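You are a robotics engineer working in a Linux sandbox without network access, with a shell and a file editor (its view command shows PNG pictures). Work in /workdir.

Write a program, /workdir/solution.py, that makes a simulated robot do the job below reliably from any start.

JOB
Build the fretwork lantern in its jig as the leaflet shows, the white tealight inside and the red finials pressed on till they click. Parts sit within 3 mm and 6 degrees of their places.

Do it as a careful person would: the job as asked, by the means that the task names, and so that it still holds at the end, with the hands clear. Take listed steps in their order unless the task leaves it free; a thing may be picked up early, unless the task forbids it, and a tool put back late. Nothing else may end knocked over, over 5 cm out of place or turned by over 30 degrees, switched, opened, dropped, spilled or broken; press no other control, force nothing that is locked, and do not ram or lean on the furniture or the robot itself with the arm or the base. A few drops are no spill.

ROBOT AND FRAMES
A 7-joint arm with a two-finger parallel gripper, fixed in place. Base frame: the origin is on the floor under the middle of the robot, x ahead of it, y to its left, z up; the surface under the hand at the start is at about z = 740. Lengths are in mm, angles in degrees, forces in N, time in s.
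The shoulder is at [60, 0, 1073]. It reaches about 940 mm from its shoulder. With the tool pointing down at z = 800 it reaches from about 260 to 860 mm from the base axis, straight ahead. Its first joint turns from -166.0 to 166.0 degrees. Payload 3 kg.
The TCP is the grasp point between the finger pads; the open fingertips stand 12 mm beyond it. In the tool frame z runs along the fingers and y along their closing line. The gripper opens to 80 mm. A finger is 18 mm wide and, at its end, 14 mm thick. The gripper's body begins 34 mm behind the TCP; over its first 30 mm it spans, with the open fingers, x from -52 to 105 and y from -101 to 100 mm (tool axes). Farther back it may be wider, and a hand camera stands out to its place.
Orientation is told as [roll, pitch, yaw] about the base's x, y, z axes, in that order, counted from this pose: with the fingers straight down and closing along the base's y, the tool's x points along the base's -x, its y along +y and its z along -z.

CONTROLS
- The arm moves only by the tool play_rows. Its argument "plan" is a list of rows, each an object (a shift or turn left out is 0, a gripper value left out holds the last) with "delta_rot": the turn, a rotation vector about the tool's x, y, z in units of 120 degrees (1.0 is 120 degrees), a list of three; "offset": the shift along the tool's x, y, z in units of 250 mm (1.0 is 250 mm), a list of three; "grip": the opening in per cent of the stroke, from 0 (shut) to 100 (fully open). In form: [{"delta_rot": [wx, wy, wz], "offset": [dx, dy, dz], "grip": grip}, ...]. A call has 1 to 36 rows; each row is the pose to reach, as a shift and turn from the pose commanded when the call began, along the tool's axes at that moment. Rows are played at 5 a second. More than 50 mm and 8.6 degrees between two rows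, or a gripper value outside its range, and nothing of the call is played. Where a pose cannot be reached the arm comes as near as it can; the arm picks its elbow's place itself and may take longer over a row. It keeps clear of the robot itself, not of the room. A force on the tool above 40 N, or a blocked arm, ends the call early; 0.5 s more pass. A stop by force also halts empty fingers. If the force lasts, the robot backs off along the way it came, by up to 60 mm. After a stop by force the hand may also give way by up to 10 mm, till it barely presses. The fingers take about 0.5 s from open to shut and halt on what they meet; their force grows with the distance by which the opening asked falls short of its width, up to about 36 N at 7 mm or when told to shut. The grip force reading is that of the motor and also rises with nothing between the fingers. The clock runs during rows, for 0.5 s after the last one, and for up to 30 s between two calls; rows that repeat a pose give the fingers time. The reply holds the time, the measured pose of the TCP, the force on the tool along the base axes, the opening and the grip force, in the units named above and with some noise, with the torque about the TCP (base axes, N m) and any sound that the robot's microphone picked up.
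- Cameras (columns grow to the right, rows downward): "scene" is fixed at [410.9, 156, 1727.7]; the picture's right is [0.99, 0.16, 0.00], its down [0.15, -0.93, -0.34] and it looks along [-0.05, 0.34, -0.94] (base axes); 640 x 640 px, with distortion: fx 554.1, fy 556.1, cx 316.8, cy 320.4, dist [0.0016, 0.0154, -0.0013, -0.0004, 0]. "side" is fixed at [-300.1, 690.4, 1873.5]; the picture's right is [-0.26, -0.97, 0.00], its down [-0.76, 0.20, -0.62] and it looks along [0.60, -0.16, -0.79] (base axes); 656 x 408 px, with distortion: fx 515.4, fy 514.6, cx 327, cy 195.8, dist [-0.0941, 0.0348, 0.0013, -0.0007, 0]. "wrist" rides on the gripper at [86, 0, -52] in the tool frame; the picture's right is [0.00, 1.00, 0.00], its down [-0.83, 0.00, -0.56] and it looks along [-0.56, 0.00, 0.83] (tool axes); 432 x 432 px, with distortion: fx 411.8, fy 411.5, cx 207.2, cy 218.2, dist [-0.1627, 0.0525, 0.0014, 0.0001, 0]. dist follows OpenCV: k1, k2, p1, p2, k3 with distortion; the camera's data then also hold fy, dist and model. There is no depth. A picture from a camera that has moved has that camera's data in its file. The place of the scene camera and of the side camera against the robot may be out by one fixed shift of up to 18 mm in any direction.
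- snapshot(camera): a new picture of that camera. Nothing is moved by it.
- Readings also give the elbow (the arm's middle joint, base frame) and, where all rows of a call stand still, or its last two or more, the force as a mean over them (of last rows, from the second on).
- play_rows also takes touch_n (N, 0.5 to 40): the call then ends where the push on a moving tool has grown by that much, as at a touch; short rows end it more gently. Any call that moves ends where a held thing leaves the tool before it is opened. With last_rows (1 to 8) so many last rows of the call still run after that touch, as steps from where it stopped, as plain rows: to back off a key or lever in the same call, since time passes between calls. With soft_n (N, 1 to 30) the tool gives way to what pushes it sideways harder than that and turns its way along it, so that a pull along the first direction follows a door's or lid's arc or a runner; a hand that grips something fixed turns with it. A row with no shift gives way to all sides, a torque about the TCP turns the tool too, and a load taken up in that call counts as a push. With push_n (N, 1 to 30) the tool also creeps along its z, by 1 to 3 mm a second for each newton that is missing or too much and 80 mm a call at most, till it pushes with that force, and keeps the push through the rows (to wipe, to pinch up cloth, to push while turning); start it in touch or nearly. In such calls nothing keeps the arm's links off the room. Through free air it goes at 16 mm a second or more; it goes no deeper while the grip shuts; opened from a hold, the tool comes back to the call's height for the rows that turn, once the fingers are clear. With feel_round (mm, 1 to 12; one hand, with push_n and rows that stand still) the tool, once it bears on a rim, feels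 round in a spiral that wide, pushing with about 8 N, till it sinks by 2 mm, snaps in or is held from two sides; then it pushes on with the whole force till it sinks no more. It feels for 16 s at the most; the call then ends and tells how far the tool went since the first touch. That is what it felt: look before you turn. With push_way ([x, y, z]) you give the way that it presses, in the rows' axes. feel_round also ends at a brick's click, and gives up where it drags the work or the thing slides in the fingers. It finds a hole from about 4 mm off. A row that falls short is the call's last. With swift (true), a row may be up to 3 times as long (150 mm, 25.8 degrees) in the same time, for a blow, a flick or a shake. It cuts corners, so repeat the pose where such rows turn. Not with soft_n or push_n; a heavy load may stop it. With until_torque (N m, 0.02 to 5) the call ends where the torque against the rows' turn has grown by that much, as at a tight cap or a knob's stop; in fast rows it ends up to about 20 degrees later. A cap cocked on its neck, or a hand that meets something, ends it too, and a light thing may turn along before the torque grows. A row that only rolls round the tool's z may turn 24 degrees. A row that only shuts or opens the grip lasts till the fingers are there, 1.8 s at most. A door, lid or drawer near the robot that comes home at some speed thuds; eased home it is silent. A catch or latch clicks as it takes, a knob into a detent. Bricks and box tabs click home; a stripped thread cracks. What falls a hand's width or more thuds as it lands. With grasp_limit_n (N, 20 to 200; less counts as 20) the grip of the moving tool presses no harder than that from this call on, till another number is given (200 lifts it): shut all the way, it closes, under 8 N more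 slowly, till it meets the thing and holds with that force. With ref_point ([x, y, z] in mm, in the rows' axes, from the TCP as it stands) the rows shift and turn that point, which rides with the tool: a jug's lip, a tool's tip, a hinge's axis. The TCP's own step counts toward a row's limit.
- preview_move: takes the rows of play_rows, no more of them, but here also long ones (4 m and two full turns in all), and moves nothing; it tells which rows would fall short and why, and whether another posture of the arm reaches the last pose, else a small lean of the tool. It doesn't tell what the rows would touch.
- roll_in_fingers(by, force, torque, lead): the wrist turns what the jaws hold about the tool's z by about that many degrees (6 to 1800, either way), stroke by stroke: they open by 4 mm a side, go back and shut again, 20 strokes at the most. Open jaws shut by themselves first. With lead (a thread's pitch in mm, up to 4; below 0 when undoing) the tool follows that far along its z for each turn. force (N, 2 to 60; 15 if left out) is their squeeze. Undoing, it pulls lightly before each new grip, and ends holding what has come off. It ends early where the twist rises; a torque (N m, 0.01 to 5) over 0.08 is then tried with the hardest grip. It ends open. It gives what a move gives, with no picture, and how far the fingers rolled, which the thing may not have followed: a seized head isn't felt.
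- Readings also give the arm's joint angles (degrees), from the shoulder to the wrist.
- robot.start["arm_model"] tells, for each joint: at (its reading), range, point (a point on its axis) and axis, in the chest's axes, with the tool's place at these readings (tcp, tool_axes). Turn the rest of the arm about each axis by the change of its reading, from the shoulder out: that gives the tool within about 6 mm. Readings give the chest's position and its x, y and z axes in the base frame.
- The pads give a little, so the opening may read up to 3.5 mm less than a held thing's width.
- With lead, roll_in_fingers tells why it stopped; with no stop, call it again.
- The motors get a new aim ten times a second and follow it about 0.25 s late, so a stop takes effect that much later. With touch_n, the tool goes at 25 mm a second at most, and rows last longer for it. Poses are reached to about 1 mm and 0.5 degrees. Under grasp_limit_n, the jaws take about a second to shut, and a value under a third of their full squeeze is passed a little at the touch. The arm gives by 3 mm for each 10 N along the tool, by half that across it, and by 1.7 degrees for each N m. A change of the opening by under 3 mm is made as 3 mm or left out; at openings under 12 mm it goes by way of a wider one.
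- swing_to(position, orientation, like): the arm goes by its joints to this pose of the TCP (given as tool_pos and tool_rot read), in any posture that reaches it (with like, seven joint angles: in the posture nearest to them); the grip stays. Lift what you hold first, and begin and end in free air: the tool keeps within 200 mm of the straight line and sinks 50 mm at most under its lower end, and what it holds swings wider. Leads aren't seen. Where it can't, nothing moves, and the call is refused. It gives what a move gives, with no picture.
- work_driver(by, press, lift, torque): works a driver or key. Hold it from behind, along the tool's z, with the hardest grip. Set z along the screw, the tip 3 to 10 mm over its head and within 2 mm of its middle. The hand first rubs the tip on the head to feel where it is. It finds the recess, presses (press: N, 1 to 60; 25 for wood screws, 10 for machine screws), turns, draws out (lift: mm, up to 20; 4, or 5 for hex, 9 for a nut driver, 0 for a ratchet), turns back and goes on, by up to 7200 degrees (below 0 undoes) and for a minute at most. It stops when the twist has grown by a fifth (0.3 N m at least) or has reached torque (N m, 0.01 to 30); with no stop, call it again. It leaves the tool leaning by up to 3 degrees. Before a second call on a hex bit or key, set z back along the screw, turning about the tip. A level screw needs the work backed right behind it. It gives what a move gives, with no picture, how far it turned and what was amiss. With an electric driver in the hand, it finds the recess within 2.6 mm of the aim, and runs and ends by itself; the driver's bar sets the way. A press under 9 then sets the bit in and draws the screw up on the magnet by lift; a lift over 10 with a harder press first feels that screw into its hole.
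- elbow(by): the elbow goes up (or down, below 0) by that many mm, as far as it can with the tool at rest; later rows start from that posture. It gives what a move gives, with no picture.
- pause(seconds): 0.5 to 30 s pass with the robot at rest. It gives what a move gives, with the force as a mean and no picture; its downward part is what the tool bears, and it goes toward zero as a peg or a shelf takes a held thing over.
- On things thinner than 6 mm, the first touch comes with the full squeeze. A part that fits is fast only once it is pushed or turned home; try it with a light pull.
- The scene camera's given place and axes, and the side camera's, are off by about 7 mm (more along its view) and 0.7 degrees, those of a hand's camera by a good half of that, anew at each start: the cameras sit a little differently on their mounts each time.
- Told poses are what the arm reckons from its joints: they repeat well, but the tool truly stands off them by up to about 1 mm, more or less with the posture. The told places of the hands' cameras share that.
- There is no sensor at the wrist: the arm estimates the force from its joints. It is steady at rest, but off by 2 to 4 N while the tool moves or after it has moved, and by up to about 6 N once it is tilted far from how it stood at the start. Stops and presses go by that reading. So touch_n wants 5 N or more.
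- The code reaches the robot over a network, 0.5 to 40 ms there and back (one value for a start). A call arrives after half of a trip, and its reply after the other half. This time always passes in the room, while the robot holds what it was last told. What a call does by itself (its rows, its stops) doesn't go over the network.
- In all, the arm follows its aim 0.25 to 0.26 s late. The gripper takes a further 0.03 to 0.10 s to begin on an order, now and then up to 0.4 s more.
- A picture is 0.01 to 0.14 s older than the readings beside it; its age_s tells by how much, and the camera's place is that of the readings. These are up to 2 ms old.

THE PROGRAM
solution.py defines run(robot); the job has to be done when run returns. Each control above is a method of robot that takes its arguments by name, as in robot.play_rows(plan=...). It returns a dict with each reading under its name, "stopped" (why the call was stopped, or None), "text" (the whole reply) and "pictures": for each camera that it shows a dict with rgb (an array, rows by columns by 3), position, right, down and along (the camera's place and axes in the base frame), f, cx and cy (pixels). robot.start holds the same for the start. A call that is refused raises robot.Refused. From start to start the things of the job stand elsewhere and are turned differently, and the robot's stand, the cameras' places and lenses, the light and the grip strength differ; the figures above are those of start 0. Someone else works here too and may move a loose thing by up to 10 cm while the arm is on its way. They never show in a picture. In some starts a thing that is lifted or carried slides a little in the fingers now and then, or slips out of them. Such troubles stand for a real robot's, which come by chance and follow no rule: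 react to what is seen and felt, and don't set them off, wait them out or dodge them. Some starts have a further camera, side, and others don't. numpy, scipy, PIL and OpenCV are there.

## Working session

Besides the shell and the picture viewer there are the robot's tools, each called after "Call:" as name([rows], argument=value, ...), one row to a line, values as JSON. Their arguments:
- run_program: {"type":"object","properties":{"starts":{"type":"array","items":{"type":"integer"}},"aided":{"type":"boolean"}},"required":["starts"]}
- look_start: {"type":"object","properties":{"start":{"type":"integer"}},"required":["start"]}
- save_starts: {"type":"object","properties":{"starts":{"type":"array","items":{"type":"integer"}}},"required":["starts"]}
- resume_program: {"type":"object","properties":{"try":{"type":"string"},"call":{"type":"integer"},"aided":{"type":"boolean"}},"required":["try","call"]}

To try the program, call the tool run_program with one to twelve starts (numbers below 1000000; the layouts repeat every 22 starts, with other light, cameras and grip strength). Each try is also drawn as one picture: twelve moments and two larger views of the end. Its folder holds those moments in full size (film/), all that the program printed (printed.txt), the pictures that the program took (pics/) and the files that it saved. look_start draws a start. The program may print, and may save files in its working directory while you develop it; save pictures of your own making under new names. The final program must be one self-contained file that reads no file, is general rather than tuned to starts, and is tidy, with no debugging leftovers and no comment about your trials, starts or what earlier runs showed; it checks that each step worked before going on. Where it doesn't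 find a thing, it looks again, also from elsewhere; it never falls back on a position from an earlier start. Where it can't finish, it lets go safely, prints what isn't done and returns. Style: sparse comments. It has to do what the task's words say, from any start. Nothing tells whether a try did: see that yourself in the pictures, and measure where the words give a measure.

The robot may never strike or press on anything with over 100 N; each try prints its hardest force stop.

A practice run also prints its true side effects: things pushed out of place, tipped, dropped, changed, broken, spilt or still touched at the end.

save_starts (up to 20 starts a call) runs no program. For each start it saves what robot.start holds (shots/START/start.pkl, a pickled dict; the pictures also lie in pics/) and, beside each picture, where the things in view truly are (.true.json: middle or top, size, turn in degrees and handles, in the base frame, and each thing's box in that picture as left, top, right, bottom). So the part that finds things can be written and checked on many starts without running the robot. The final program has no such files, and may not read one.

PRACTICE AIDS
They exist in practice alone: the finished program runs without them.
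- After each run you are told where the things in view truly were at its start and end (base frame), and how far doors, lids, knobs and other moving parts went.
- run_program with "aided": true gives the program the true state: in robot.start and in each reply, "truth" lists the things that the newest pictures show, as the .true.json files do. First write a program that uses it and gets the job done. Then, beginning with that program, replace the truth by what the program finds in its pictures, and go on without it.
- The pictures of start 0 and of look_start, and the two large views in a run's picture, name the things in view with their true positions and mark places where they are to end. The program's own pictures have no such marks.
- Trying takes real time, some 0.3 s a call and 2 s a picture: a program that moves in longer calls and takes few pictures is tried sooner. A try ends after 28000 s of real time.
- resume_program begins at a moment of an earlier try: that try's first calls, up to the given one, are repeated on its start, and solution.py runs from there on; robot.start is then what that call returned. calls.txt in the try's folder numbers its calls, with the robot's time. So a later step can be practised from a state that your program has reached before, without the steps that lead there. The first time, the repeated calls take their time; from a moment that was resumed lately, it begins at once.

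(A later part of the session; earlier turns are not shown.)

```bash
cd /workdir; cat src/10_core.py src/20_view.py
```

```text
"""Builds the fretwork lantern: tealight, posts, panels, roof, finials."""
import contextlib
import functools
import itertools

import cv2
import numpy as np
from scipy.optimize import least_squares
from scipy.spatial.transform import Rotation

X, Y, Z = np.eye(3)
TOOL_DOWN = np.diag([-1.0, 1.0, -1.0])


class Trouble(Exception):
    """A step that could not be done."""


class Mishap(Trouble):
    """Something went wrong that a fresh look may put right."""


def vec(*v):
    return np.array(v, float)


def unit(v):
    return v / np.linalg.norm(v, axis=-1, keepdims=True)


def turn(rotvec):
    return Rotation.from_rotvec(np.asarray(rotvec, float), degrees=True).as_matrix()


def turn_of(R):
    return Rotation.from_matrix(R).as_rotvec(degrees=True)


def Rz(angle):
    return turn(Z * angle)


def tool(yaw, pitch=0.0, roll=0.0):
    return Rotation.from_euler("xyz", [roll, pitch, yaw], degrees=True).as_matrix() @ TOOL_DOWN


def heading(v):
    return float(np.degrees(np.arctan2(v[1], v[0])))


def wrap(angle, period=360.0):
    return (angle + period / 2) % period - period / 2


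def best(scored):
    return max(scored, key=lambda item: item[0])


class Pose:
    def __init__(self, p=(0, 0, 0), R=np.eye(3)):
        self.p, self.R = np.array(p, float), np.array(R, float)

    def __matmul__(self, other):
        return Pose(self(other.p), self.R @ other.R)

    def __call__(self, points):
        return np.asarray(points, float) @ self.R.T + self.p

    def __add__(self, shift):
        return Pose(self.p + shift, self.R)

    def inv(self):
        return Pose(-self.R.T @ self.p, self.R.T)

    def nudged(self, d):
        """Shifted by d[:3] and turned by d[3:], both in its own axes."""
        return self @ Pose(d[:3], turn(d[3:6]))

    def toward(self, other, share):
        return Pose(self.p + (other.p - self.p) * share, self.R @ turn(turn_of(self.R.T @ other.R) * share))

    def gap(self, other):
        return np.linalg.norm(other.p - self.p), np.linalg.norm(turn_of(self.R.T @ other.R))

    def at_height(self, z):
        return Pose([self.p[0], self.p[1], z], self.R)

    def turned(self, frame, angle):
        """Turned about the frame's z axis."""
        return frame @ Pose(R=Rz(angle)) @ frame.inv() @ self

    @property
    def yaw(self):
        return heading(self.R[:, 0])


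class Chain:
    """Kinematics of the arm, for many postures at once."""

    def __init__(self, start):
        model = start["arm_model"]
        chest = Pose(start["chest position"], np.array(start["chest axes"]).T)
        self.zero = np.array(model["at"])
        self.low, self.high = np.array(model["range"]).T
        self.points = chest(model["point"])
        self.axes = unit(np.array(model["axis"]) @ chest.R.T)
        self.tcp = chest @ Pose(model["tcp"], np.array(model["tool_axes"]).T)
        self.cross = np.array([np.cross(a, np.eye(3)).T for a in self.axes])

    def forward(self, q):
        angle = np.radians(np.atleast_2d(q) - self.zero)
        R, t = np.tile(np.eye(3), (len(angle), 1, 1)), np.zeros((len(angle), 3))
        axes, points = [], []
        for a, axis, point, K in zip(angle.T, self.axes, self.points, self.cross):
            axes.append(R @ axis)
            points.append(R @ point + t)
            R = R @ (np.eye(3) + np.sin(a)[:, None, None] * K + (1 - np.cos(a))[:, None, None] * (K @ K))
            t = points[-1] - R @ point
        return R @ self.tcp.p + t, R @ self.tcp.R, np.stack(axes, 1), np.stack(points, 1)

    def inverse(self, poses, seed=None):
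        """Easy postures for the poses, and by how many degrees each stays off the joint limits."""
        p, R = np.array([a.p for a in poses]), np.array([a.R for a in poses])
        if seed is None:
            q = np.tile(vec(0, 15, 0, 115, 0, 50, 0), (len(p), 1))
            wrist = p - 207 * R[:, :, 2]
            q[:, 0] = np.degrees(np.arctan2(wrist[:, 1], wrist[:, 0] - self.points[0, 0]))
            middle = (self.low[6] + self.high[6]) / 2
            q[:, 6] = middle + wrap(q[:, 0] - np.degrees(np.arctan2(-R[:, 0, 1], R[:, 1, 1])) - middle)
        else:
            q = np.broadcast_to(seed, (len(p), 7)).copy()
        for step in range(40):
            p_now, R_now, axes, points = self.forward(q)
            miss = np.c_[(p - p_now) / 300, Rotation.from_matrix(R @ R_now.transpose(0, 2, 1)).as_rotvec()]
            J = np.concatenate([np.cross(axes, p_now[:, None] - points) / 300, axes], 2).transpose(0, 2, 1)
            wish = np.clip(self.low + 25 - q, 0, None) - np.clip(q - self.high + 25, 0, None)
            wish = np.radians(wish - np.clip(q * vec(0, 0, 0.3, 0, 0.06, 0, 0), -4, 4)) * (step < 32)
            gain = np.linalg.solve(J @ J.transpose(0, 2, 1) + 1e-3 * np.eye(6), miss[..., None] - J @ wish[..., None])
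            dq = np.degrees(wish + (J.transpose(0, 2, 1) @ gain)[..., 0])
            q = np.clip(q + dq / np.maximum(1, np.abs(dq).max(1, keepdims=True) / 20), self.low, self.high)
        spare = np.minimum(q - self.low - vec(0, 0, 0, 24, 0, 0, 0), self.high - q).min(1)
        return q, np.where(np.abs(miss).max(1) < 2e-3, spare, -1.0)


# ---------------------------------------------------------------- pictures

class View:
    """A picture with its lens and the camera's pose."""

    def __init__(self, picture, pose=None):
        self.rgb = np.asarray(picture["rgb"])
        self.smooth = cv2.GaussianBlur(self.rgb.astype(np.float32), (0, 0), 0.6)
        axes = np.array([picture["right"], picture["down"], picture["along"]]).T
        self.pose = pose or Pose(picture["position"], Rotation.from_matrix(axes).as_matrix())
        self.focal = vec(picture["f"], picture.get("fy", picture["f"]))
        self.centre = vec(picture["cx"], picture["cy"])
        self.dist = np.array(picture.get("dist", np.zeros(5)), float)
        self.hidden = np.zeros(self.rgb.shape[:2], np.uint8)
        self.hand, self.evidence = None, {}
        self.depth = np.full(self.hidden.shape, np.inf)

    def project(self, points, pose=None):
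        pose = pose or self.pose
        c = (np.asarray(points, float) - pose.p) @ pose.R
        depth = np.maximum(c[..., 2], 1e-3)
        x, y = np.clip(c[..., 0] / depth, -1.2, 1.2), np.clip(c[..., 1] / depth, -1.2, 1.2)
        k1, k2, p1, p2, k3 = self.dist
        r = x * x + y * y
        g = 1 + r * (k1 + r * (k2 + r * k3))
        bent = [x * g + 2 * p1 * x * y + p2 * (r + 2 * x * x), y * g + p1 * (r + 2 * y * y) + 2 * p2 * x * y]
        return np.stack(bent, -1) * self.focal + self.centre

    def rays(self, pixels):
        flat = (np.asarray(pixels, float).reshape(-1, 1, 2) - self.centre) / self.focal
        flat = cv2.undistortPoints(flat, np.eye(3), self.dist)[:, 0]
        return np.c_[flat, np.ones(len(flat))] @ self.pose.R.T

    def on_level(self, pixels, z):
        rays = self.rays(pixels)
        return self.pose.p + rays * ((z - self.pose.p[2]) / rays[:, 2])[:, None]

    def sample(self, pixels, image=None):
        uv = np.asarray(pixels, np.float32)
        image = self.smooth if image is None else image
        flat = uv.reshape(-1, uv.shape[-2], 2)
        out = cv2.remap(image, flat[..., 0], flat[..., 1], cv2.INTER_LINEAR, borderMode=cv2.BORDER_REPLICATE)
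        return out.reshape(uv.shape[:-1] + image.shape[2:])

    def nearest(self, pixels, image):
        at = np.clip(np.rint(pixels), 0, np.array(image.shape[1::-1]) - 1).astype(int)
        return image[at[..., 1], at[..., 0]]

    def sees(self, pixels, border=3):
        inside = ((pixels >= border) & (pixels < np.array(self.rgb.shape[1::-1]) - border)).all(-1)
        return inside & (self.nearest(pixels, self.hidden) == 0)

    def block(self, boxes):
        """Notes for each pixel how far ahead the nearest of the boxes is."""
        rays = self.rays(np.indices(self.depth.shape)[::-1].reshape(2, -1).T)
        ways, depth = unit(rays), self.depth.reshape(-1)
        for box in boxes:
            toward, size = box.pose.p - self.pose.p, box.half @ box.half
            near = np.flatnonzero((ways @ toward) ** 2 > toward @ toward - size)
            ends = (np.outer((-1, 1), box.half) + toward @ box.pose.R)[..., None] / (rays[near] @ box.pose.R).T
            enter, leave = ends.min(0).max(0), ends.max(0).min(0)
            depth[near] = np.minimum(depth[near], np.where((enter > 0) & (enter < leave), enter, np.inf))

    def unblocked(self, points, pixels):
        return (points - self.pose.p) @ self.pose.R[:, 2] < self.nearest(pixels, self.depth) + 5

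    def cover(self, points, mask=None, grow=2):
        """Marks the convex hull of the points in the mask, by default as hidden."""
        mask = self.hidden if mask is None else mask
        hull = cv2.convexHull(np.rint(self.project(points)).astype(np.int32))
        cv2.fillConvexPoly(mask, hull, 1)
        if grow:
            cv2.polylines(mask, [hull], True, 1, 2 * grow + 1)
        return mask


class Edges:
    """Points on a thing's outline: place, direction, way out, and the change of colour on the way out."""

    def __init__(self, at, along, out, change):
        self.at = np.array(at, float).reshape(-1, 3)
        self.along, self.out, self.change = (
            np.broadcast_to(np.asarray(a, float), self.at.shape) for a in (along, out, change))

    def __len__(self):
        return len(self.at)

    def __add__(self, other):
        return Edges(*(np.vstack(pair) for pair in zip(self.parts(), other.parts())))

    def __radd__(self, zero):
        return self

    def __getitem__(self, pick):
        return Edges(*(a[pick] for a in self.parts()))

    def parts(self):
        return self.at, self.along, self.out, self.change

    def placed(self, pose):
        return Edges(pose(self.at), self.along @ pose.R.T, self.out @ pose.R.T, self.change)

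    def facing(self, eye):
        """The sine by which each edge's outer side looks at the eye."""
        return (unit(eye - self.at) * self.out).sum(1)


def line(a, b, out, change, step=2.5):
    a, b = np.asarray(a, float), np.asarray(b, float)
    return Edges(np.linspace(a, b, max(2, int(np.linalg.norm(b - a) / step) + 1)), unit(b - a), out, change)


def circle(centre, radius, change, count=24):
    a = np.linspace(0, 2 * np.pi, count, endpoint=False)
    out = np.c_[np.cos(a), np.sin(a), 0 * a]
    return Edges(np.asarray(centre, float) + radius * out, np.cross(Z, out), out, change)


def oblong(centre, half_x, half_y, change, step=2.5, trim=1.5):
    centre = np.asarray(centre, float)
    return sum(line(centre + s * a * u - (b - trim) * v, centre + s * a * u + (b - trim) * v, s * u, change, step)
               for a, u, b, v in ((half_x, X, half_y, Y), (half_y, Y, half_x, X)) for s in (1, -1))


def corners(low, high):
    return np.array([[x, y, z] for x in (low[0], high[0]) for y in (low[1], high[1]) for z in (low[2], high[2])], float)


def normals(view, edges):
    uv = view.project(edges.at)
    t = view.project(edges.at + 0.2 * edges.along) - uv
    n = np.c_[-t[:, 1], t[:, 0]] / (np.linalg.norm(t, axis=1, keepdims=True) + 1e-9)
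    side = ((view.project(edges.at + 0.2 * edges.out) - uv) * n).sum(1)
    return uv, n * np.where(side < 0, -1, 1)[:, None]


def contrast(step, change):
    """How strongly a colour step is of the expected kind; no expectation takes any step."""
    size = np.linalg.norm(change, axis=-1)
    return np.where(size > 0, (step * change).sum(-1) / (size + 1e-9), 0.6 * np.linalg.norm(step, axis=-1))


def trace(view, edges, reach):
    """Looks across each edge for the step in colour. Gives pixels, normals, found and in view."""
    uv, n = normals(view, edges)
    s = np.arange(-reach - 1.5, reach + 1.6, 0.25)
    profile = view.sample(uv[:, None] + n[:, None] * s[:, None])
    step, s = contrast(profile[:, 4:] - profile[:, :-4], edges.change[:, None]), s[2:-2]
    best = (step * (1 - 0.4 * (s / (reach + 1)) ** 2)).argmax(1)
    peak = step[np.arange(len(best)), best]
    weight = np.clip(step - 0.6 * peak[:, None], 0, None) * (np.abs(s - s[best][:, None]) < 1.6)
    offset = (weight * s).sum(1) / (weight.sum(1) + 1e-9)
    found = uv + n * offset[:, None]
    seen = view.sees(uv) & view.unblocked(edges.at, uv)
    return found, n, seen & view.sees(found) & (peak > 2.5) & (np.abs(offset) < reach), seen


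def response(view, edges, shifts, gap=2.0):
    """For each shift of the edges, how well the picture bears them out (to 1)."""
    uv, n = view.project(edges.at + shifts[:, None]), gap * normals(view, edges)[1]
    step = contrast(view.sample(uv + n) - view.sample(uv - n), edges.change)
    return (np.clip(step / 20, -0.5, 1) * view.sees(uv)).mean(1)


def grid(frame, reach, step):
    """Shifts in the frame's plane."""
    span = step * np.arange(-np.ceil(reach / step), np.ceil(reach / step) + 1)
    return (span[:, None, None] * frame.R[:, 0] + span[:, None] * frame.R[:, 1]).reshape(-1, 3)


def fit(sights, place, spread, reaches=(5, 3, 2, 1.5), start=None):
    """Fits the pose place(x) to (view, edges) pairs; spread is how far each of x is expected to go.

    Gives x and the share of the edges in view that agree with it.
    """
    spread = np.asarray(spread, float)
    x = np.zeros(len(spread)) if start is None else np.array(start, float)
    for reach in reaches:
        traced = [(view, edges.at, *trace(view, edges.placed(place(x)), reach)) for view, edges in sights]

        def misses(x):
            pose = place(x)
            return np.concatenate([((view.project(pose(at[ok])) - found[ok]) * n[ok]).sum(1)
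                                   for view, at, found, n, ok, _ in traced])

        soft = max(0.4, reach / 5)
        x = least_squares(lambda x: np.r_[soften(misses(x), soft), x / spread], x, method="lm", max_nfev=200).x
    in_view = sum(seen.sum() for *_, seen in traced)
    return x, (np.abs(misses(x)) < 1.0).sum() / max(in_view, 8)


def soften(miss, scale):
    """Residuals whose squares add up to a Cauchy loss."""
    return np.sign(miss) * scale * np.sqrt(np.log1p((miss / scale) ** 2))


def lathe(*profile):
    """Points round the z axis for (radius, height) pairs."""
    return np.vstack([circle([0, 0, z], r, 0, 48).at for r, z in profile])


def silhouette(pieces, eye, change, step=2.0):
    """The outline of convex pieces, each given by its points, as seen from the eye."""
    ahead = unit(np.vstack(pieces).mean(0) - eye)
    across = np.linalg.svd(ahead[None])[2][1:]

    def flat(points):
        return (500 * ((points - eye) @ across.T) / ((points - eye) @ ahead)[:, None]).astype(np.float32)

    rims = [piece[cv2.convexHull(flat(piece), returnPoints=False)[:, 0]] for piece in pieces]
    outline = []
    for rim in rims:
        sides = np.roll(rim, -1, 0) - rim
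        ends = np.cumsum(np.linalg.norm(np.cross(sides, ahead), axis=1))
        marks = np.arange(step / 2, ends[-1], step)
        i = np.searchsorted(ends, marks)
        at = rim[i] + sides[i] * (1 - (ends[i] - marks) / np.diff(ends, prepend=0)[i])[:, None]
        out = unit(np.cross(sides[i], at - eye))
        out *= np.sign(((at - rim.mean(0)) * out).sum(1))[:, None]
        free = np.ones(len(at), bool)
        for other in (flat(other) for other in rims if other is not rim):
            free &= [cv2.pointPolygonTest(other, uv.tolist(), True) < -0.5 for uv in flat(at)]
        outline.append(Edges(at, np.cross(out, unit(at - eye)), out, change)[free])
    return sum(outline)


def refine(views, shape, pose, frame, spread, reaches=(5, 3, 2, 1.5)):
    """Fits a shape's pose; spread is its expected shift and turn in the frame. Gives the share that agrees, and the pose."""
    def place(x):
        return frame.nudged(x) @ frame.inv() @ pose

    x = np.zeros(6)
    for stage in (reaches[:2], reaches[2:]):
        x, share = fit([(view, shape.edges(view, place(x))) for view in views], place, spread, stage, x)
    return share, place(x)


def locate(view, shape, guesses, frame, reach, spread):
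    """Searches the frame's plane round each guess, and refines the best."""
    pixel = np.linalg.norm(frame.p - view.pose.p) / view.focal[0]
    gap = np.clip(reach / pixel / 10, 1.5, 4)
    shifts, found = grid(frame, reach, gap * pixel), []
    for guess in guesses:
        score = response(view, shape.edges(view, guess).placed(guess), shifts, gap)
        score -= 0.05 * np.linalg.norm(shifts, axis=1) / reach
        found.append((score.max(), guess, shifts[score.argmax()]))
    found.sort(key=lambda item: -item[0])
    return best(refine([view], shape, guess + shift, frame + shift, spread) for _, guess, shift in found[:3])
```

```bash
cd /workdir; cat src/30_arm.py src/40_kit.py src/50_room.py
```

```text
# ---------------------------------------------------------------- the arm

FINGER_END, GENTLE, FIRM = 9.5, 20, 200
TILT = np.radians(34.25)
MOUNT = Pose([86.4, 0, -52], [[0, -np.cos(TILT), -np.sin(TILT)], [1, 0, 0], [0, -np.sin(TILT), np.cos(TILT)]])


class Arm:
    """Moves and looks in true coordinates, given the joints' zero errors and the camera's true mount."""

    def __init__(self, robot):
        self.robot, self.chain = robot, Chain(robot.start)
        self.mount, self.joint_error = MOUNT, np.zeros(7)
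        self.read(robot.start)
        self.aim = self.pose

    def read(self, reply):
        self.reply, self.stopped = reply, reply.get("stopped")
        roll, pitch, yaw = reply["tool_rot"]
        self.told = Pose(reply["tool_pos"], tool(yaw, pitch, roll))
        self.q, self.width = np.array(reply["joint angles"], float), float(reply["width"])
        self.joints = [a[0] for a in self.chain.forward(self.q)[2:]]
        self.pose = self.corrected(self.told, self.joints, self.joint_error)

    @staticmethod
    def corrected(told, joints, error):
        axes, points = joints
        return Pose(told.p + np.radians(error) @ np.cross(axes, told.p - points), turn(error @ axes) @ told.R)

    def play(self, poses, grip=None, **options):
        back = self.aim.inv()
        rows = [{"offset": (d.p / 250).tolist(), "delta_rot": (turn_of(d.R) / 120).tolist()}
                for d in (back @ pose for pose in poses)]
        if grip is not None:
            for row in rows:
                row["grip"] = float(np.clip(grip / 0.8, 0, 100))
        self.read(self.robot.play_rows(plan=rows, **options))
        self.aim = self.pose if self.stopped else poses[-1]
        return not self.stopped

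    def move(self, *path, step=40.0, rest=0, **options):
        """Straight lines through the poses, step mm a row. False if something stopped it."""
        poses, last = [], self.aim
        for goal in path:
            far, round_by = last.gap(goal)
            count = max(1, int(np.ceil(max(far / step, round_by / 8))))
            poses += [last.toward(goal, (i + 1) / count) for i in range(count)]
            last = goal
        poses += [last] * rest
        return all(self.play(poses[i:i + 36], **options) for i in range(0, len(poses), 36))

    def settle(self, goal, point=(0, 0, 0), within=0.6):
        """Takes out what the servos leave over, for a point that rides with the tool."""
        for gain in (1.0, 0.6, 0.5, 0.4):
            miss = goal(point) - self.pose(point)
            if np.linalg.norm(miss * vec(1, 1, 0.4)) < within:
                break
            self.aim = goal + -gain * miss
            self.move(goal)
        self.aim = goal

    def swing(self, posture):
        path = [Pose(p, R) for p, R in zip(*self.chain.forward(np.linspace(self.q, posture, 12))[:2])]
        angles = Rotation.from_matrix(path[-1].R @ TOOL_DOWN).as_euler("xyz", degrees=True)
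        try:
            self.read(self.robot.swing_to(position=path[-1].p.tolist(), orientation=angles.tolist(), like=posture.tolist()))
        except self.robot.Refused:
            note("REFUSED", None, self.q, posture, sys.exc_info()[1])
            return self.move(*path, touch_n=15)
        self.aim = self.pose
        return not self.stopped

    def grip(self, opening, limit=FIRM):
        self.play([self.aim] * 2, opening, grasp_limit_n=limit)
        return self.width

    def look(self):
        picture = self.robot.snapshot(camera="wrist")["pictures"]["wrist"]
        view = View(picture)
        view.told = Pose(self.told.p, view.pose.R @ MOUNT.R.T)
        view.joints, view.width = self.joints, self.width
        view.hand = self.corrected(view.told, self.joints, self.joint_error)
        view.pose = view.hand @ self.mount
        for side in (1, -1):
            inner = side * (self.width / 2 - 1.5)
            view.cover(view.hand(corners([-10, inner, -12], [10, inner + side * 17, FINGER_END + 1])))
            view.cover(view.hand(corners([-11, inner + side * 8, -30], [11, inner + side * 30, -4])))
        return view

    def overview(self):
        return View(self.robot.snapshot(camera="scene")["pictures"]["scene"])


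# ---------------------------------------------------------------- the kit
# The site's frame lies on the table under the jig's middle, with y toward the racks.

TABLE, BASE_TOP, RECESS, POST_HEIGHT, PEG_TOP, ROOF_THICK, SPAN = 740.0, 22.0, 14.5, 100.0, 122.0, 10.0, 48.0
TENON, SLOT_DEPTH = 17.0, 20.0
RACK_PLACES, POST_ROW, PANEL_ROW = (-84, -28, 28, 84), 170.0, 290.0
CORNERS = ((-1, -1), (1, -1), (1, 1), (-1, 1))
ANY, LIGHTER, DARKER = (0, 0, 0), (1, 1, 1), (-1, -1, -1)
OFF_WOOD, ONTO_WOOD, OFF_RED, OFF_PINE = (-1, 0, 0.8), (0.7, 0, -1), (-1, 1.3, 0), (-1, -1, 0.3)


class Box:
    def __init__(self, low, high, pose=Pose()):
        low, high = np.asarray(low, float), np.asarray(high, float)
        self.pose, self.half = pose @ Pose((low + high) / 2), (high - low) / 2

    def placed(self, pose, grow=0.0):
        return Box(-self.half - grow, self.half + grow, pose @ self.pose)

    def corners(self, grow=0.0):
        return self.pose(corners(-self.half - grow, self.half + grow))


class Shape:
    """Convex pieces, the change of colour off their outline, marks on faces that look up, a point to press on,
    and by colour some points that show it."""

    def __init__(self, name, pieces, change, marks=None, top=None, **dabs):
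        self.name, self.pieces, self.change, self.marks, self.top, self.dabs = name, pieces, change, marks, top, dabs
        self.boxes = [Box(piece.min(0), piece.max(0)) for piece in pieces]
        self.middle = self.boxes[0].pose.p

    def edges(self, view, pose):
        eye = pose.inv()(view.pose.p)
        edges = silhouette(self.pieces, eye, self.change, max(1.0, np.linalg.norm(eye - self.middle) / 150))
        return edges + self.marks if self.marks and eye[2] > self.marks.at[:, 2].max() else edges


def square(half, bottom, top):
    return corners([-half, -half, bottom], [half, half, top])


def rings(count, *profile):
    return np.vstack([circle([0, 0, z], r, 0, count).at for r, z in profile])


def mirrored(*points):
    return np.array([(side * x, 0, z) for x, z in points for side in (1, -1)], float)


TEALIGHT = Shape("tealight", [lathe((19.1, 0), (19.1, 17))], ANY, circle([0, 0, 17], 19.1, DARKER, 48), white=rings(8, (16, 16), (8, 16)))
PEG = Shape("peg", [lathe((3.6, POST_HEIGHT), (3.6, PEG_TOP - 5), (1.7, PEG_TOP))], OFF_PINE)
POST = Shape("post", [square(10, 0, POST_HEIGHT), np.vstack([square(6, -15, 0), square(4.3, -17, -15)]), *PEG.pieces], ANY, top=PEG_TOP * Z,
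             dark=np.vstack([square(3, -14, -7), *(square(8, z, z + 19) for z in (2, 40, 79))]), pine=np.outer(range(104, 121, 2), Z))
PANEL = Shape("panel", [np.vstack([corners([-42.5, -2, 3], [42.5, 2, 99.5]), corners([-39.5, -2, 0], [39.5, 2, 3])])], OFF_PINE, top=99.5 * Z,
              pine=mirrored((12, 4), (38, 5), (39, 28), (39, 50), (39, 72), (39, 96), (12, 96), (24, 81), (28, 75)),
              dark=mirrored((4, 78), (23, 20), (8, 20)))
PANEL_POINTS = np.array([(x, y, z) for x in np.linspace(-42.5, 42.5, 18) for y in (-2, 2) for z in np.linspace(0, 99.5, 21)])
ROOF = Shape("roof", [np.vstack([square(65, 0, ROOF_THICK - 1.5), square(63.5, 0, ROOF_THICK)]), lathe((23.3, ROOF_THICK), (23.3, 28.5), (22, 30))],
             OFF_WOOD, sum(circle([i * SPAN, j * SPAN, 9.6], 4, (1, 0, 0), 16) for i, j in CORNERS), (-14, -14, 30),
             dark=np.vstack([square(62, 2, 8), rings(4, (62, 5), (21, 28)), rings(8, (45, 5))]))
FINIAL = Shape("finial", [lathe((9.7, 0), (9.8, 13), (8.3, 17.6), (3.4, 22)), lathe((3.4, 22), (2.6, 25))], OFF_RED, top=25 * Z,
               red=rings(6, (8.5, 1), (8.5, 13), (1.5, 23)))
KIT = {TEALIGHT: 1, POST: 4, PANEL: 4, ROOF: 1, FINIAL: 4}
LOOSE = (TEALIGHT, ROOF, FINIAL)

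JIG = [Box([-45, -84, 0], [45, 84, 12]), Box([-84, -45, 0], [84, 45, 12]), Box([-65, -65, 0], [65, 65, BASE_TOP])]
LANTERN = Box([-66, -66, 0], [66, 66, 157])
RACKS = [Box([-120, POST_ROW - 22, 0], [120, POST_ROW + 22, 22]), Box([-110, PANEL_ROW - 55, 0], [110, PANEL_ROW + 55, 24])]
RACK_ENDS = [(Pose([-110, PANEL_ROW, 0], Rz(180)), 55), (Pose([-120, POST_ROW, 0], Rz(180)), 22)]
LANE, WORK_AREA = Box([-225, -400, 0], [-185, 400, 200]), Box([-260, -340, 0], [160, 330, 200])
SCREWS = sum(circle([i * a, j * b, 12.05], 3.56, ONTO_WOOD, 16) for i, j in CORNERS for a, b in ((74.78, 32.88), (32.88, 74.78)))
BASE_MARKS = sum(oblong([i * SPAN, j * SPAN, BASE_TOP - 1], 6.3, 6.3, (1, 0, 0)) for i, j in CORNERS)
BASE_IN_JIG = Shape("base", [box.corners() for box in JIG], OFF_WOOD, SCREWS + BASE_MARKS)
POST_PLACES = [Pose([x, POST_ROW, BASE_TOP]) for x in RACK_PLACES]
PANEL_PLACES = [Pose([x, PANEL_ROW, 4], Rz(90)) for x in RACK_PLACES]
SITE = Shape("site", [box.corners() for box in JIG + RACKS] + [place(POST.pieces[0]) for place in POST_PLACES]
             + [place(PANEL.pieces[0]) for place in PANEL_PLACES], OFF_WOOD)
LEAN = Pose(R=turn(30 * Y))
LEAFLET = Shape("leaflet", [LEAN(corners([0, -212, 0], [1, 212, 305]))], DARKER)
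LEAFLET_STAND = [Box([0, -212, 0], [4, 212, 306], LEAN), Box([0, -212, -5], [190, 212, 0]), Box([0, -130, 0], [165, 130, 306], LEAN)]
LYING, ON_SHOULDER = Pose([-12.5, 0, 9.8], turn(90 * Y)), Pose([-12, 0, 13.1], turn(106.5 * Y))
AT_REST = {TEALIGHT: Pose(), POST: Pose([-50, 0, 10], turn(90 * Y)), PANEL: Pose([-50, 0, 42.5], turn(90 * Y)), ROOF: Pose(), FINIAL: LYING}
STEADY = {TEALIGHT: 120, ROOF: 25}
ON_TABLE = (30, 30, 0.01, 0.01, 0.01, 30)


def warmth(rgb):
    return np.log((rgb[..., 0] + 4) / (rgb[..., 2] + 4))


def colours(view):
    """Masks of what is wooden, dark wood, pine, red and white, told against the grey of the table."""
    rgb, clear = view.smooth, view.hidden == 0
    grey = clear & (np.abs(warmth(rgb)) < 0.4) & (rgb.sum(2) > 0.7 * np.percentile(rgb.sum(2)[clear], 70))
    rgb = rgb * (128 / np.median(rgb[grey], axis=0))
    ruddy, yellow = -np.diff(np.log(rgb + 4)).transpose(2, 0, 1)
    red = rgb @ vec(1, -2, 1) > 0.19 * rgb.sum(2) + 10
    pine = (yellow > np.maximum(0.3, 1.4 * ruddy)) & (ruddy < 0.42)
    white = (rgb.min(2) > 165) | ((rgb[..., 0] > 140) & (np.abs(warmth(rgb) - 0.16) < 0.09))
    masks = {"wood": (warmth(rgb) > 0.42) & ~red, "dark": (ruddy > 0.38) & ~pine & ~red, "pine": pine, "red": red, "white": white}
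    return {colour: mask & clear for colour, mask in masks.items()}


def find_site(view, near, reach, yaws):
    """Matches the plan of jig and racks to the wooden parts of the picture. Gives the pose and the match (to 1)."""
    step, size = 4.0, 95
    span = step * np.arange(-size - reach // step, size + reach // step + 1)
    uv = view.project(np.stack(np.broadcast_arrays(near[0] + span, near[1] + span[:, None], TABLE + 20), -1))
    seen = view.sees(uv).astype(np.float32)
    wood = (2 * view.sample(uv, colours(view)["wood"].astype(np.float32)) - 1) * seen
    found = (-1, None)
    for yaw in yaws:
        plan = np.zeros((2 * size + 1,) * 2, np.uint8)
        for box in JIG + RACKS:
            cv2.fillConvexPoly(plan, cv2.convexHull(np.rint((box.corners(-2) @ Rz(yaw).T)[:, :2] / step + size).astype(np.int32)), 1)
        plan = 2 * plan.astype(np.float32) - cv2.dilate(plan, cv2.getStructuringElement(cv2.MORPH_ELLIPSE, (15, 15)))
        score = cv2.matchTemplate(wood, plan, cv2.TM_CCORR)
        _, top, _, (i, j) = cv2.minMaxLoc(score)
        if top > found[0]:
            in_view = (np.abs(plan) * seen[j:j + len(plan), i:i + len(plan)]).sum()
            found = top, Pose([near[0] + span[i + size], near[1] + span[j + size], TABLE], Rz(yaw)), top / in_view
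    return found[1:]


# ---------------------------------------------------------------- keeping clear

BODY = [Box([-32, -103, -105], [32, 103, -60]), Box([-26, -102, -60], [26, 102, -34]), Box([-54, -45, -95], [-26, 45, -41]),
        Box([26, -18, -95], [110, 18, -40]), Box([-52, -98, -155], [52, 112, -105]), Box([-52, -52, -295], [52, 52, -155])]
FINGER = [Box([-half, 0, back], [half, thick, front])
          for half, thick, back, front in ((9, 14, -6, 12), (10, 17.5, -10, -6), (10, 21, -15, -10), (11, 26.5, -34, -15))]
FOREARM = [Box([-400, -62, -62], [-58, 135, 62])] + [Box([-58, -62, -28], [58, 135, 28], Pose(R=turn(angle * Y))) for angle in (0, 60, 120)]
FAR_ENOUGH, BATCH = 40.0, 600


def table_top(height=TABLE):
    return Box([-1500, -1500, -100], [1500, 1500, height])


def stacked(boxes):
    return np.array([b.pose.p for b in boxes]), np.array([b.pose.R for b in boxes]), np.array([b.half for b in boxes])


def carried(boxes, p, R):
    """The boxes at each of the poses: middles, axes and half sizes, by pose and box."""
    middle, axes, half = stacked(boxes)
    return p[:, None] + middle @ R.transpose(0, 2, 1), R[:, None] @ axes, np.tile(half, (len(p), 1, 1))


def fingers(p, R, width):
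    sides = (carried(FINGER, p + side[:, :, 1] * np.reshape(width, (-1, 1)) / 2, side) for side in (R, R @ Rz(180)))
    return [np.concatenate(pair, 1) for pair in zip(*sides)]


def links(chain, q):
    _, _, axes, points = chain.forward(q)
    return carried(FOREARM, points[:, 5], np.stack([axes[:, 4], axes[:, 5], np.cross(axes[:, 4], axes[:, 5])], -1))


def clearance(moving, fixed):
    """By pose, the least gap between the moving boxes and the fixed ones; negative where they overlap."""
    (p, R, half), (fixed_p, fixed_R, fixed_half) = moving, stacked(fixed)
    if len(p) > BATCH:
        return np.concatenate([clearance([a[i:i + BATCH] for a in moving], fixed) for i in range(0, len(p), BATCH)])
    extent, fixed_extent = (np.abs(R) * half[..., None, :]).sum(-1), (np.abs(fixed_R) * fixed_half[:, None]).sum(-1)
    rough = (np.abs(p[:, :, None] - fixed_p) - extent[:, :, None] - fixed_extent).max(-1)
    n, k, m = np.nonzero(rough < FAR_ENOUGH)
    a, b = R[n, k].transpose(0, 2, 1), fixed_R[m].transpose(0, 2, 1)
    ways = np.concatenate([a, b, unit(np.cross(a[:, :, None], b[:, None]).reshape(-1, 9, 3) + 1e-7)], 1)
    gaps = (np.abs(ways @ (p[n, k] - fixed_p[m])[..., None]) - np.abs(ways @ R[n, k]) @ half[n, k, :, None]
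            - np.abs(ways @ fixed_R[m]) @ fixed_half[m, :, None])
    least = np.full(len(p), FAR_ENOUGH)
    np.minimum.at(least, n, gaps.max((1, 2), initial=-1e3))
    return least


def distances(points, boxes):
    """For each point, how far it is from the nearest of the boxes."""
    middle, axes, half = stacked(boxes)
    beyond = np.abs(np.einsum("nmi,mij->nmj", points[:, None] - middle, axes)) - half
    return np.linalg.norm(beyond.clip(0), axis=2).min(1)


def as_arrays(poses):
    return np.array([a.p for a in poses]), np.array([a.R for a in poses])
```

```bash
cd /workdir; cat src/60_bench.py src/70_hand.py
```

```text
# ---------------------------------------------------------------- the things on the table

class Part:
    """A part's pose, how far it may be from there, whether it lies any old way, and whether it is built in."""

    def __init__(self, shape, pose, slack, astray=False):
        self.shape, self.pose, self.slack, self.astray, self.built = shape, pose, slack, astray, False

    @property
    def middle(self):
        return self.pose(self.shape.middle)

    def same_as(self, other):
        return (self.shape is other.shape and np.linalg.norm(self.middle - other.middle) < 3
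                and self.pose.R[:, 2] @ other.pose.R[:, 2] > np.cos(np.radians(4)))

    def near(self, other):
        return np.linalg.norm(self.middle - other.middle) < 130

    def boxes(self):
        return [box.placed(self.pose, self.slack) for box in self.shape.boxes]


def resting(shape, spot, spread=0):
    """Poses in which the shape may rest at a spot of the table."""
    if shape is FINIAL:
        return [spot @ Pose(R=Rz(yaw)) @ LYING for yaw in range(0, 360, 15)] + [spot]
    return [spot @ Pose(R=Rz(yaw)) for yaw in (range(-spread, spread + 1, 2) if shape is ROOF else [0])]


def alike(shape, pose):
    """The poses, turned about the shape's own axis, that look like this one."""
    return [pose @ Pose(R=Rz(yaw)) for yaw in range(0, 360, {POST: 90, ROOF: 90, PANEL: 180}.get(shape, 5))]


def right_way_up(views, pose):
    """A panel's pose, or that pose end over end: whichever has the windows where the views are darker."""
    def lightness(pose):
        return sum(np.log(view.sample(view.project(pose(PANEL.dabs["dark"]))) + 4)[:, 1].sum() for view in views if view.hand)
    return min((pose, pose @ Pose(PANEL.top, turn(180 * Y))), key=lightness)


def sunk(points):
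    """How deep points in the site's frame lie in the table, the jig or a rack."""
    inside = [(box.half - np.abs(points - box.pose.p)).min(-1) for box in JIG + RACKS]
    return np.max(inside + [-points[..., 2]], axis=0).clip(0, 10)


def support(views, shape, site, p, R):
    """For each pose, how well the views' evidence bears out the shape's colours."""
    if len(p) > BATCH:
        return np.concatenate([support(views, shape, site, p[i:i + BATCH], R[i:i + BATCH]) for i in range(0, len(p), BATCH)])
    total = STEADY.get(shape, 0) * (R[:, 2, 2] - 1)
    slotted = (np.abs(R[:, 2, 2]) > 0.95) & (shape in (POST, PANEL))
    for colour, dabs in shape.dabs.items():
        points = p[:, None] + dabs @ R.transpose(0, 2, 1)
        total -= 0.15 * len(views) * sunk(site.inv()(points)).sum(1) * ~slotted
        for view in views:
            uv = view.project(points)
            total += np.where(view.sees(uv) & view.unblocked(points, uv), view.nearest(uv, view.evidence[colour]), -0.1).sum(1)
    return total


def hunches(views, shape, site, rng):
    """Random poses that put a point of the shape on the ray of a pixel of its colour that nothing known accounts for."""
    p, R, count = [np.zeros((0, 3))], [np.zeros((0, 3, 3))], 32000 // len(views)
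    for view in views:
        for colour, dabs in shape.dabs.items():
            pixels = np.argwhere(view.evidence[colour] > 0.8)[:, ::-1]
            pixels = pixels[np.linalg.norm(view.on_level(pixels, site.p[2]) - site.p, axis=1) < 520] if len(pixels) else pixels
            if len(pixels):
                tumble = 0.12 if shape in STEADY else 1
                R.append(Rotation.from_quat(rng.normal(size=(count, 4)) * (tumble, tumble, 1, 1)).as_matrix())
                points = view.on_level(rng.choice(pixels, count), site.p[2] + 200 * rng.random(count) ** 2)
                p.append(points - (R[-1] @ rng.choice(dabs, count)[..., None])[..., 0])
    return np.vstack(p), np.vstack(R)


def track_down(views, shape, site, guesses):
    """The pose, of any kind, in which the views show a part that the bench does not know; first the share of its edges that agree."""
    rng = np.random.default_rng(len(views))
    p, R = hunches(views, shape, site, rng)
    score = support(views, shape, site, p, R)
    for scale in np.geomspace(1, 0.05, 24):
        keep = np.argsort(-score)[:int(300 * scale)]
        p, R, score = p[keep], R[keep], score[keep]
        for _ in range(12 if len(p) else 0):
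            flip = 90 * np.eye(3)[rng.integers(3, size=len(p))] * rng.choice([0, 0, 0, 0, 0, 1, -1, 2], (len(p), 1))
            size = scale * rng.random((len(p), 1))
            new_R = R @ turn(flip) @ turn(20 * size * rng.normal(size=p.shape))
            new_p = p + (R - new_R) @ shape.middle + 14 * size * rng.normal(size=p.shape)
            new_score = support(views, shape, site, new_p, new_R)
            up = new_score > score
            p[up], R[up], score[up] = new_p[up], new_R[up], new_score[up]
    close = [view for view in views if view.hand]
    starts = [Pose(p[i], R[i] @ Rz(roll)) for i in np.argsort(-score)[:3] if score[i] > 0 for roll in ((0, 30, 60) if shape is POST else [0])]
    if starts and shape is FINIAL:
        starts = resting(FINIAL, Pose(starts[0](shape.middle) - 10 * Z))[::3]
    fits = [refine(close, shape, pose, Pose(pose(shape.middle)), (5, 5, 5, 6, 6, 6), (6, 4, 2.5, 1.5)) for pose in starts + guesses]
    note("tracked", None, -np.sort(-score)[:3], np.array([share for share, _ in fits]))
    return best(fits + [(0, None)])


def patches(view, mask, level):
    """Oblongs round the mask's patches, taken to lie at that level: middle and turn, and the two sides."""
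    for contour in cv2.findContours(mask.astype(np.uint8), cv2.RETR_EXTERNAL, cv2.CHAIN_APPROX_NONE)[0]:
        middle, sides, yaw = cv2.minAreaRect(view.on_level(contour[:, 0], level)[:, :2].astype(np.float32))
        yield Pose([*middle, level], Rz(yaw)), np.array(sides)


class Bench:
    """Where the jig, the parts and the things to keep clear of are."""

    def __init__(self, site, eye, leaflet):
        self.site, self.base, self.eye, self.leaflet = site, site, eye, leaflet
        self.parts, self.others = [], []

    @classmethod
    def seen_in(cls, view):
        """From a picture of the scene camera; None if it does not show the jig, the racks and the leaflet."""
        site, match = find_site(view, view.on_level(view.centre, TABLE)[0], 300, range(0, 360, 4))
        share, site = refine([view], SITE, site, site, (15, 15, 15, 0.7, 0.7, 3), (8, 5, 3, 2, 1.5))
        eye, site = site.inv() @ view.pose, Pose(site.p, Rz(site.yaw)).at_height(TABLE)
        view.pose = site @ eye
        middle = site @ Pose([200, 0, 0])
        agreed, leaflet = locate(view, LEAFLET, [middle.turned(middle, yaw) for yaw in range(-12, 13, 2)], middle, 200, ON_TABLE)
        note("bench", None, match, share, agreed)
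        return cls(site, eye, site.inv() @ leaflet) if match > 0.6 and min(share, agreed) > 0.4 else None

    @property
    def table(self):
        return self.site.p[2]

    def stock(self):
        self.parts = [Part(shape, self.site @ place, 1.0)
                      for shape, places in ((POST, POST_PLACES), (PANEL, PANEL_PLACES)) for place in places]

    def waiting(self, shape):
        return [part for part in self.parts if part.shape is shape and not part.built]

    def count(self, shape):
        return sum(part.shape is shape and part.built for part in self.parts)

    def fixtures(self):
        return [box.placed(self.site) for box in JIG + RACKS] + [box.placed(self.site @ self.leaflet, 4) for box in LEAFLET_STAND]

    def obstacles(self, without=None):
        return self.fixtures() + self.others + [box for part in self.parts if part is not without for box in part.boxes()]

    def weigh(self, view, shape):
        """Notes in the view, for each colour of the shape, where it is news (1), accounted for (0) or absent (-1)."""
        view.block(self.obstacles() + [table_top(self.table)])
        masks = colours(view)
        for colour in shape.dabs:
            boxes = self.others + [LEAFLET_STAND[0].placed(self.site @ self.leaflet, 6)] + [JIG[2].placed(self.site)] * (colour == "dark")
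            known = np.zeros_like(view.hidden)
            for part in self.parts:
                dabs = part.shape.dabs.get(colour, ())
                boxes += [Box(dabs.min(0) - 4, dabs.max(0) + 4, part.pose)] if len(dabs) else []
            for box in boxes:
                view.cover(box.corners(), known)
            seen = np.clip(2.5 * cv2.GaussianBlur(masks[colour].astype(np.float32), (0, 0), 1.5) - 0.3, 0, 1)
            view.evidence[colour] = seen * (known == 0) + seen - 1
        return view

    def missing(self):
        return [shape for shape, count in KIT.items() for _ in range(count - sum(part.shape is shape for part in self.parts))]

    def survey(self, view, tidy=True):
        """Finds the loose parts afresh in a picture from the scene camera; on a tidy bench, also the things that lie about."""
        view.pose = self.site @ self.eye
        known = [part for part in self.parts if part.shape in LOOSE and not (part.built or part.astray)]
        self.parts = [part for part in self.parts if part not in known]
        masks = self.search(view, known)
        for part in known:
            hidden = not view.sees(view.project(part.boxes()[0].corners())).all()
            if hidden and part not in self.parts and part.shape in self.missing():
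                self.parts.append(part)
        if tidy:
            rest = cv2.morphologyEx((masks["wood"] & (view.hidden == 0)).astype(np.uint8), cv2.MORPH_OPEN, np.ones((5, 5)))
            self.others = [Box([*-sides / 2 - 2, -20], [*sides / 2 + 2, 5], spot) for spot, sides in patches(view, rest, self.table + 20)]
        view.hidden[:] = 0

    def search(self, view, known=()):
        """Adds the loose parts that the picture shows, and hides in it all that is accounted for."""
        view.cover((self.site @ self.leaflet)(LEAFLET_STAND[0].corners()))
        for box in [box.placed(self.site) for box in JIG + RACKS] + [box for part in self.parts for box in part.boxes()]:
            view.cover(box.corners(), grow=1)
        masks = colours(view)
        for shape, colour, height, least, most in ((TEALIGHT, "white", 17, 20, 50), (ROOF, "wood", 10, 105, 155), (FINIAL, "red", 10, 6, 34)):
            spots = [spot.at_height(self.table) for spot, sides in patches(view, masks[colour], self.table + height)
                     if least < sides.min() and sides.max() < most and spot.gap(self.site)[0] < 600]
            for spot in sorted(spots, key=lambda spot: spot.gap(self.site)[0]):
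                share, pose = locate(view, shape, resting(shape, spot, 4), spot, 5, ON_TABLE)
                part = Part(shape, pose, 3.0)
                if share > 0.5 and shape in self.missing():
                    same = [old for old in known if old.shape is shape and np.linalg.norm(old.middle - part.middle) < 6]
                    self.parts.append(same[0] if same else part)
                    self.others = [box for box in self.others if np.linalg.norm(box.pose.p - part.middle) > 30]
                    view.cover(pose(np.vstack(shape.pieces)), grow=3)
        return masks


# ---------------------------------------------------------------- finding the way

class Mover:
    """Takes the hand from place to place, clear of what the bench knows."""

    def __init__(self, robot):
        self.arm, self.bench = Arm(robot), None
        self.held, self.hold = None, None
        scene = View(robot.start["pictures"]["scene"])
        self.bearing = heading(scene.on_level(scene.centre, TABLE)[0])

    def judge(self, poses, width, obstacles):
        """Postures for the poses, and what each costs: more in a tight spot, infinite where it can't be taken."""
        (p, R), table = as_arrays(poses), table_top(self.bench.table)
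        tips = clearance(fingers(p, R, width), obstacles + [table_top(self.bench.table - 6)])
        body = clearance(carried(BODY, p, R), obstacles + [table])
        q, cost = np.zeros((len(p), 7)), np.full(len(p), np.inf)
        free = np.flatnonzero((tips > 0.8) & (body > 2.5))
        if len(free):
            q[free], spare = self.arm.chain.inverse([poses[i] for i in free])
            wrist = clearance(links(self.arm.chain, q[free]), obstacles + [table])
            tight = sum(weight * np.clip(want - got, 0, None) for weight, want, got in (
                (0.4, 25, spare), (1.5, 5, tips[free]), (0.7, 14, body[free]), (0.3, 30, wrist)))
            cost[free] = np.where((spare > 4) & (wrist > 5), tight + 0.05 * np.abs(q[free, 2]), np.inf)
        return q, cost

    def way_is_clear(self, path, obstacles):
        p, R = self.arm.chain.forward(path)[:2]
        boxes = BODY + ([box.placed(self.hold) for box in self.held.shape.boxes] if self.held else [])
        return all(clearance(moving, obstacles).min() > 20
                   for moving in (carried(boxes, p, R), fingers(p, R, self.arm.width), links(self.arm.chain, path)))

    def route(self, goal, like):
        """The lowest clear way by the joints: the poses over both ends, and the postures from one to the other."""
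        arm = self.arm
        obstacles = [table_top()] + (self.bench.obstacles(self.held) if self.bench else [])
        ends, postures = [arm.pose, goal], np.array([arm.q, like])
        for level in min(arm.pose.p[2], goal.p[2]) + np.arange(0, 330, 20):
            raised = [pose.at_height(max(level, pose.p[2])) for pose in ends]
            q, spare = arm.chain.inverse(raised, postures)
            for i in np.flatnonzero(spare > -0.5):
                ends[i], postures[i] = raised[i], q[i]
            # Where the hand can rise no further, the shoulder lifts the whole arm.
            tops = postures.copy()
            tops[:, 1] -= [np.degrees(max(level - end.p[2], 0) / np.hypot(*end.p[:2])) for end in ends]
            if self.way_is_clear(np.linspace(*tops, 60), obstacles):
                return ends, [postures[0], *np.linspace(*tops, 2 + int(np.abs(tops[1] - tops[0])[:6].max() // 70)), postures[1]]

    def travel(self, goal, like=None, detour=True):
        """Straight up, across and straight down."""
        arm = self.arm
        like = arm.chain.inverse([goal])[0][0] if like is None else like
        route = self.route(goal, like)
        if not route:
            if not detour:
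                raise Mishap("there is no clear way")
            self.travel(Pose(Rz(self.bearing) @ vec(480, 0, TABLE + 300), tool(self.bearing)), detour=False)
            return self.travel(goal, like, detour=False)
        (first, last), postures = route
        clear = first.p[2] <= arm.pose.p[2] or arm.move(first)
        for before, q in zip(postures, postures[1:]):
            clear = clear and (np.allclose(q, before) or arm.swing(q))
        if not (clear and arm.move(last, goal)):
            raise Mishap(arm.stopped)

    def go_to_best(self, poses, costs, width):
        q, cost = self.judge(poses, width, self.bench.obstacles(self.held))
        cost = cost + costs + 0.01 * np.abs(q - self.arm.q).sum(1)
        if np.isfinite(cost.min()):
            self.travel(poses[cost.argmin()], q[cost.argmin()])
        return np.isfinite(cost.min())

    def view_of(self, point, distance, pitches=(34, 20, 0, -20), yaws=range(0, 360, 30)):
        """Looks at the point, if it can be done, at the first of the pitches that comes easily."""
        camera = (MOUNT @ Pose([0, 0, distance])).inv()
        poses = [Pose(point, tool(self.bench.site.yaw + yaw, pitch) @ MOUNT.R) @ camera for pitch in pitches for yaw in yaws]
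        if self.go_to_best(poses, 3.0 * np.repeat(range(len(pitches)), len(yaws)), self.arm.width):
            return self.arm.look()

    def stand_aside(self, side=1):
        bearing = self.bearing + 52 * side
        if not self.bench:
            self.arm.move(self.arm.pose.at_height(max(self.arm.pose.p[2], TABLE + 320)))
        self.travel(Pose(Rz(bearing) @ vec(530, 0, TABLE + 320), tool(bearing)))

    def calibrate(self):
        """Finds the jig, the camera's mount and the joints' zero errors from views of the jig and the fingers."""
        arm, bench, views = self.arm, self.bench, []
        for yaw, pitch, distance, opening in ((0, 20, 340, 60), (0, -10, 240, 50), (-90, 0, 240, 10), (-60, 40, 220, 40),
                                              (30, 35, 220, 20), (90, 0, 240, 30), (120, 40, 220, 60), (180, 10, 250, 14),
                                              (170, 45, 220, 45)):
            arm.grip(opening)
            view = self.view_of(bench.site([0, 0, 15]), distance, [pitch], [yaw - 20, yaw, yaw + 20])
            if view:
                view.hidden[:] = 0
                share, view.site = locate(view, BASE_IN_JIG, [bench.site], bench.site, 14 if views else 45, (30, 30, 8, 0.5, 0.5, 3))
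                if share > 0.4:
                    views.append(view)
                    bench.site = Pose(view.site.p, Rz(view.site.yaw)).at_height(TABLE)
        if len(views) < 5:
            raise Trouble("the hand's camera does not find the jig")
        arm.mount, arm.joint_error, bench.site, bench.base = adjust(views, bench.site)
        arm.read(arm.reply)
        arm.aim = arm.pose


def pad_edges(width):
    """The edges of the dark pads in the tool's frame."""
    return sum(line([9, s * (width / 2 + 9.45), -2], [9, s * (width / 2 + 9.4), 8.5], s * Y, LIGHTER, 1.0)
               + line([9, s * (width / 2 + 3), 9.5], [9, s * (width / 2 + 7.5), 9.5], Z, LIGHTER, 1.0) for s in (1, -1))


def adjust(views, site):
    """The mount, joint errors, jig and base that explain all views best."""
    spread = np.r_[[5] * 3, [0.5] * 3, [0.15] * 6, 20, 20, 3, 3, 1, 1, 1]

    def model(x):
        jig = site.nudged([*x[12:15], 0, 0, x[15]])
        return MOUNT.nudged(x[:6]), np.r_[0, x[6:12]], jig, jig.nudged([*x[16:18], 0, 0, 0, x[18]])

    def frames(x):
        mount, error, jig, base = model(x)
        hands = [Arm.corrected(view.told, view.joints, error) for view in views]
        return [(hand @ mount, (jig, base, hand)) for hand in hands]

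    def misses(x):
        return np.concatenate([((view.project(places[k](at), camera) - found) * n).sum(1)
                               for view, (camera, places), marks in zip(views, frames(x), traced) for k, at, found, n in marks])

    x = np.zeros(len(spread))
    for stage, reach in enumerate((2.5, 6, 3, 1.5)):
        traced = []
        for view, (camera, places) in zip(views, frames(x)):
            if stage:
                view.pose = camera
            traced.append([])
            for k, edges in enumerate((SCREWS, BASE_MARKS, pad_edges(view.width))[:3 if stage else 2]):
                found, n, ok, _ = trace(view, edges.placed(places[k] if stage else view.site), reach if k == 2 else min(reach, 2.5))
                traced[-1].append((k, edges.at[ok], found[ok], n[ok]))
        x = least_squares(lambda x: np.r_[soften(misses(x), 4 if stage == 0 else reach / 4), 1.5 * x / spread], x, method="lm").x
    return model(x)
```

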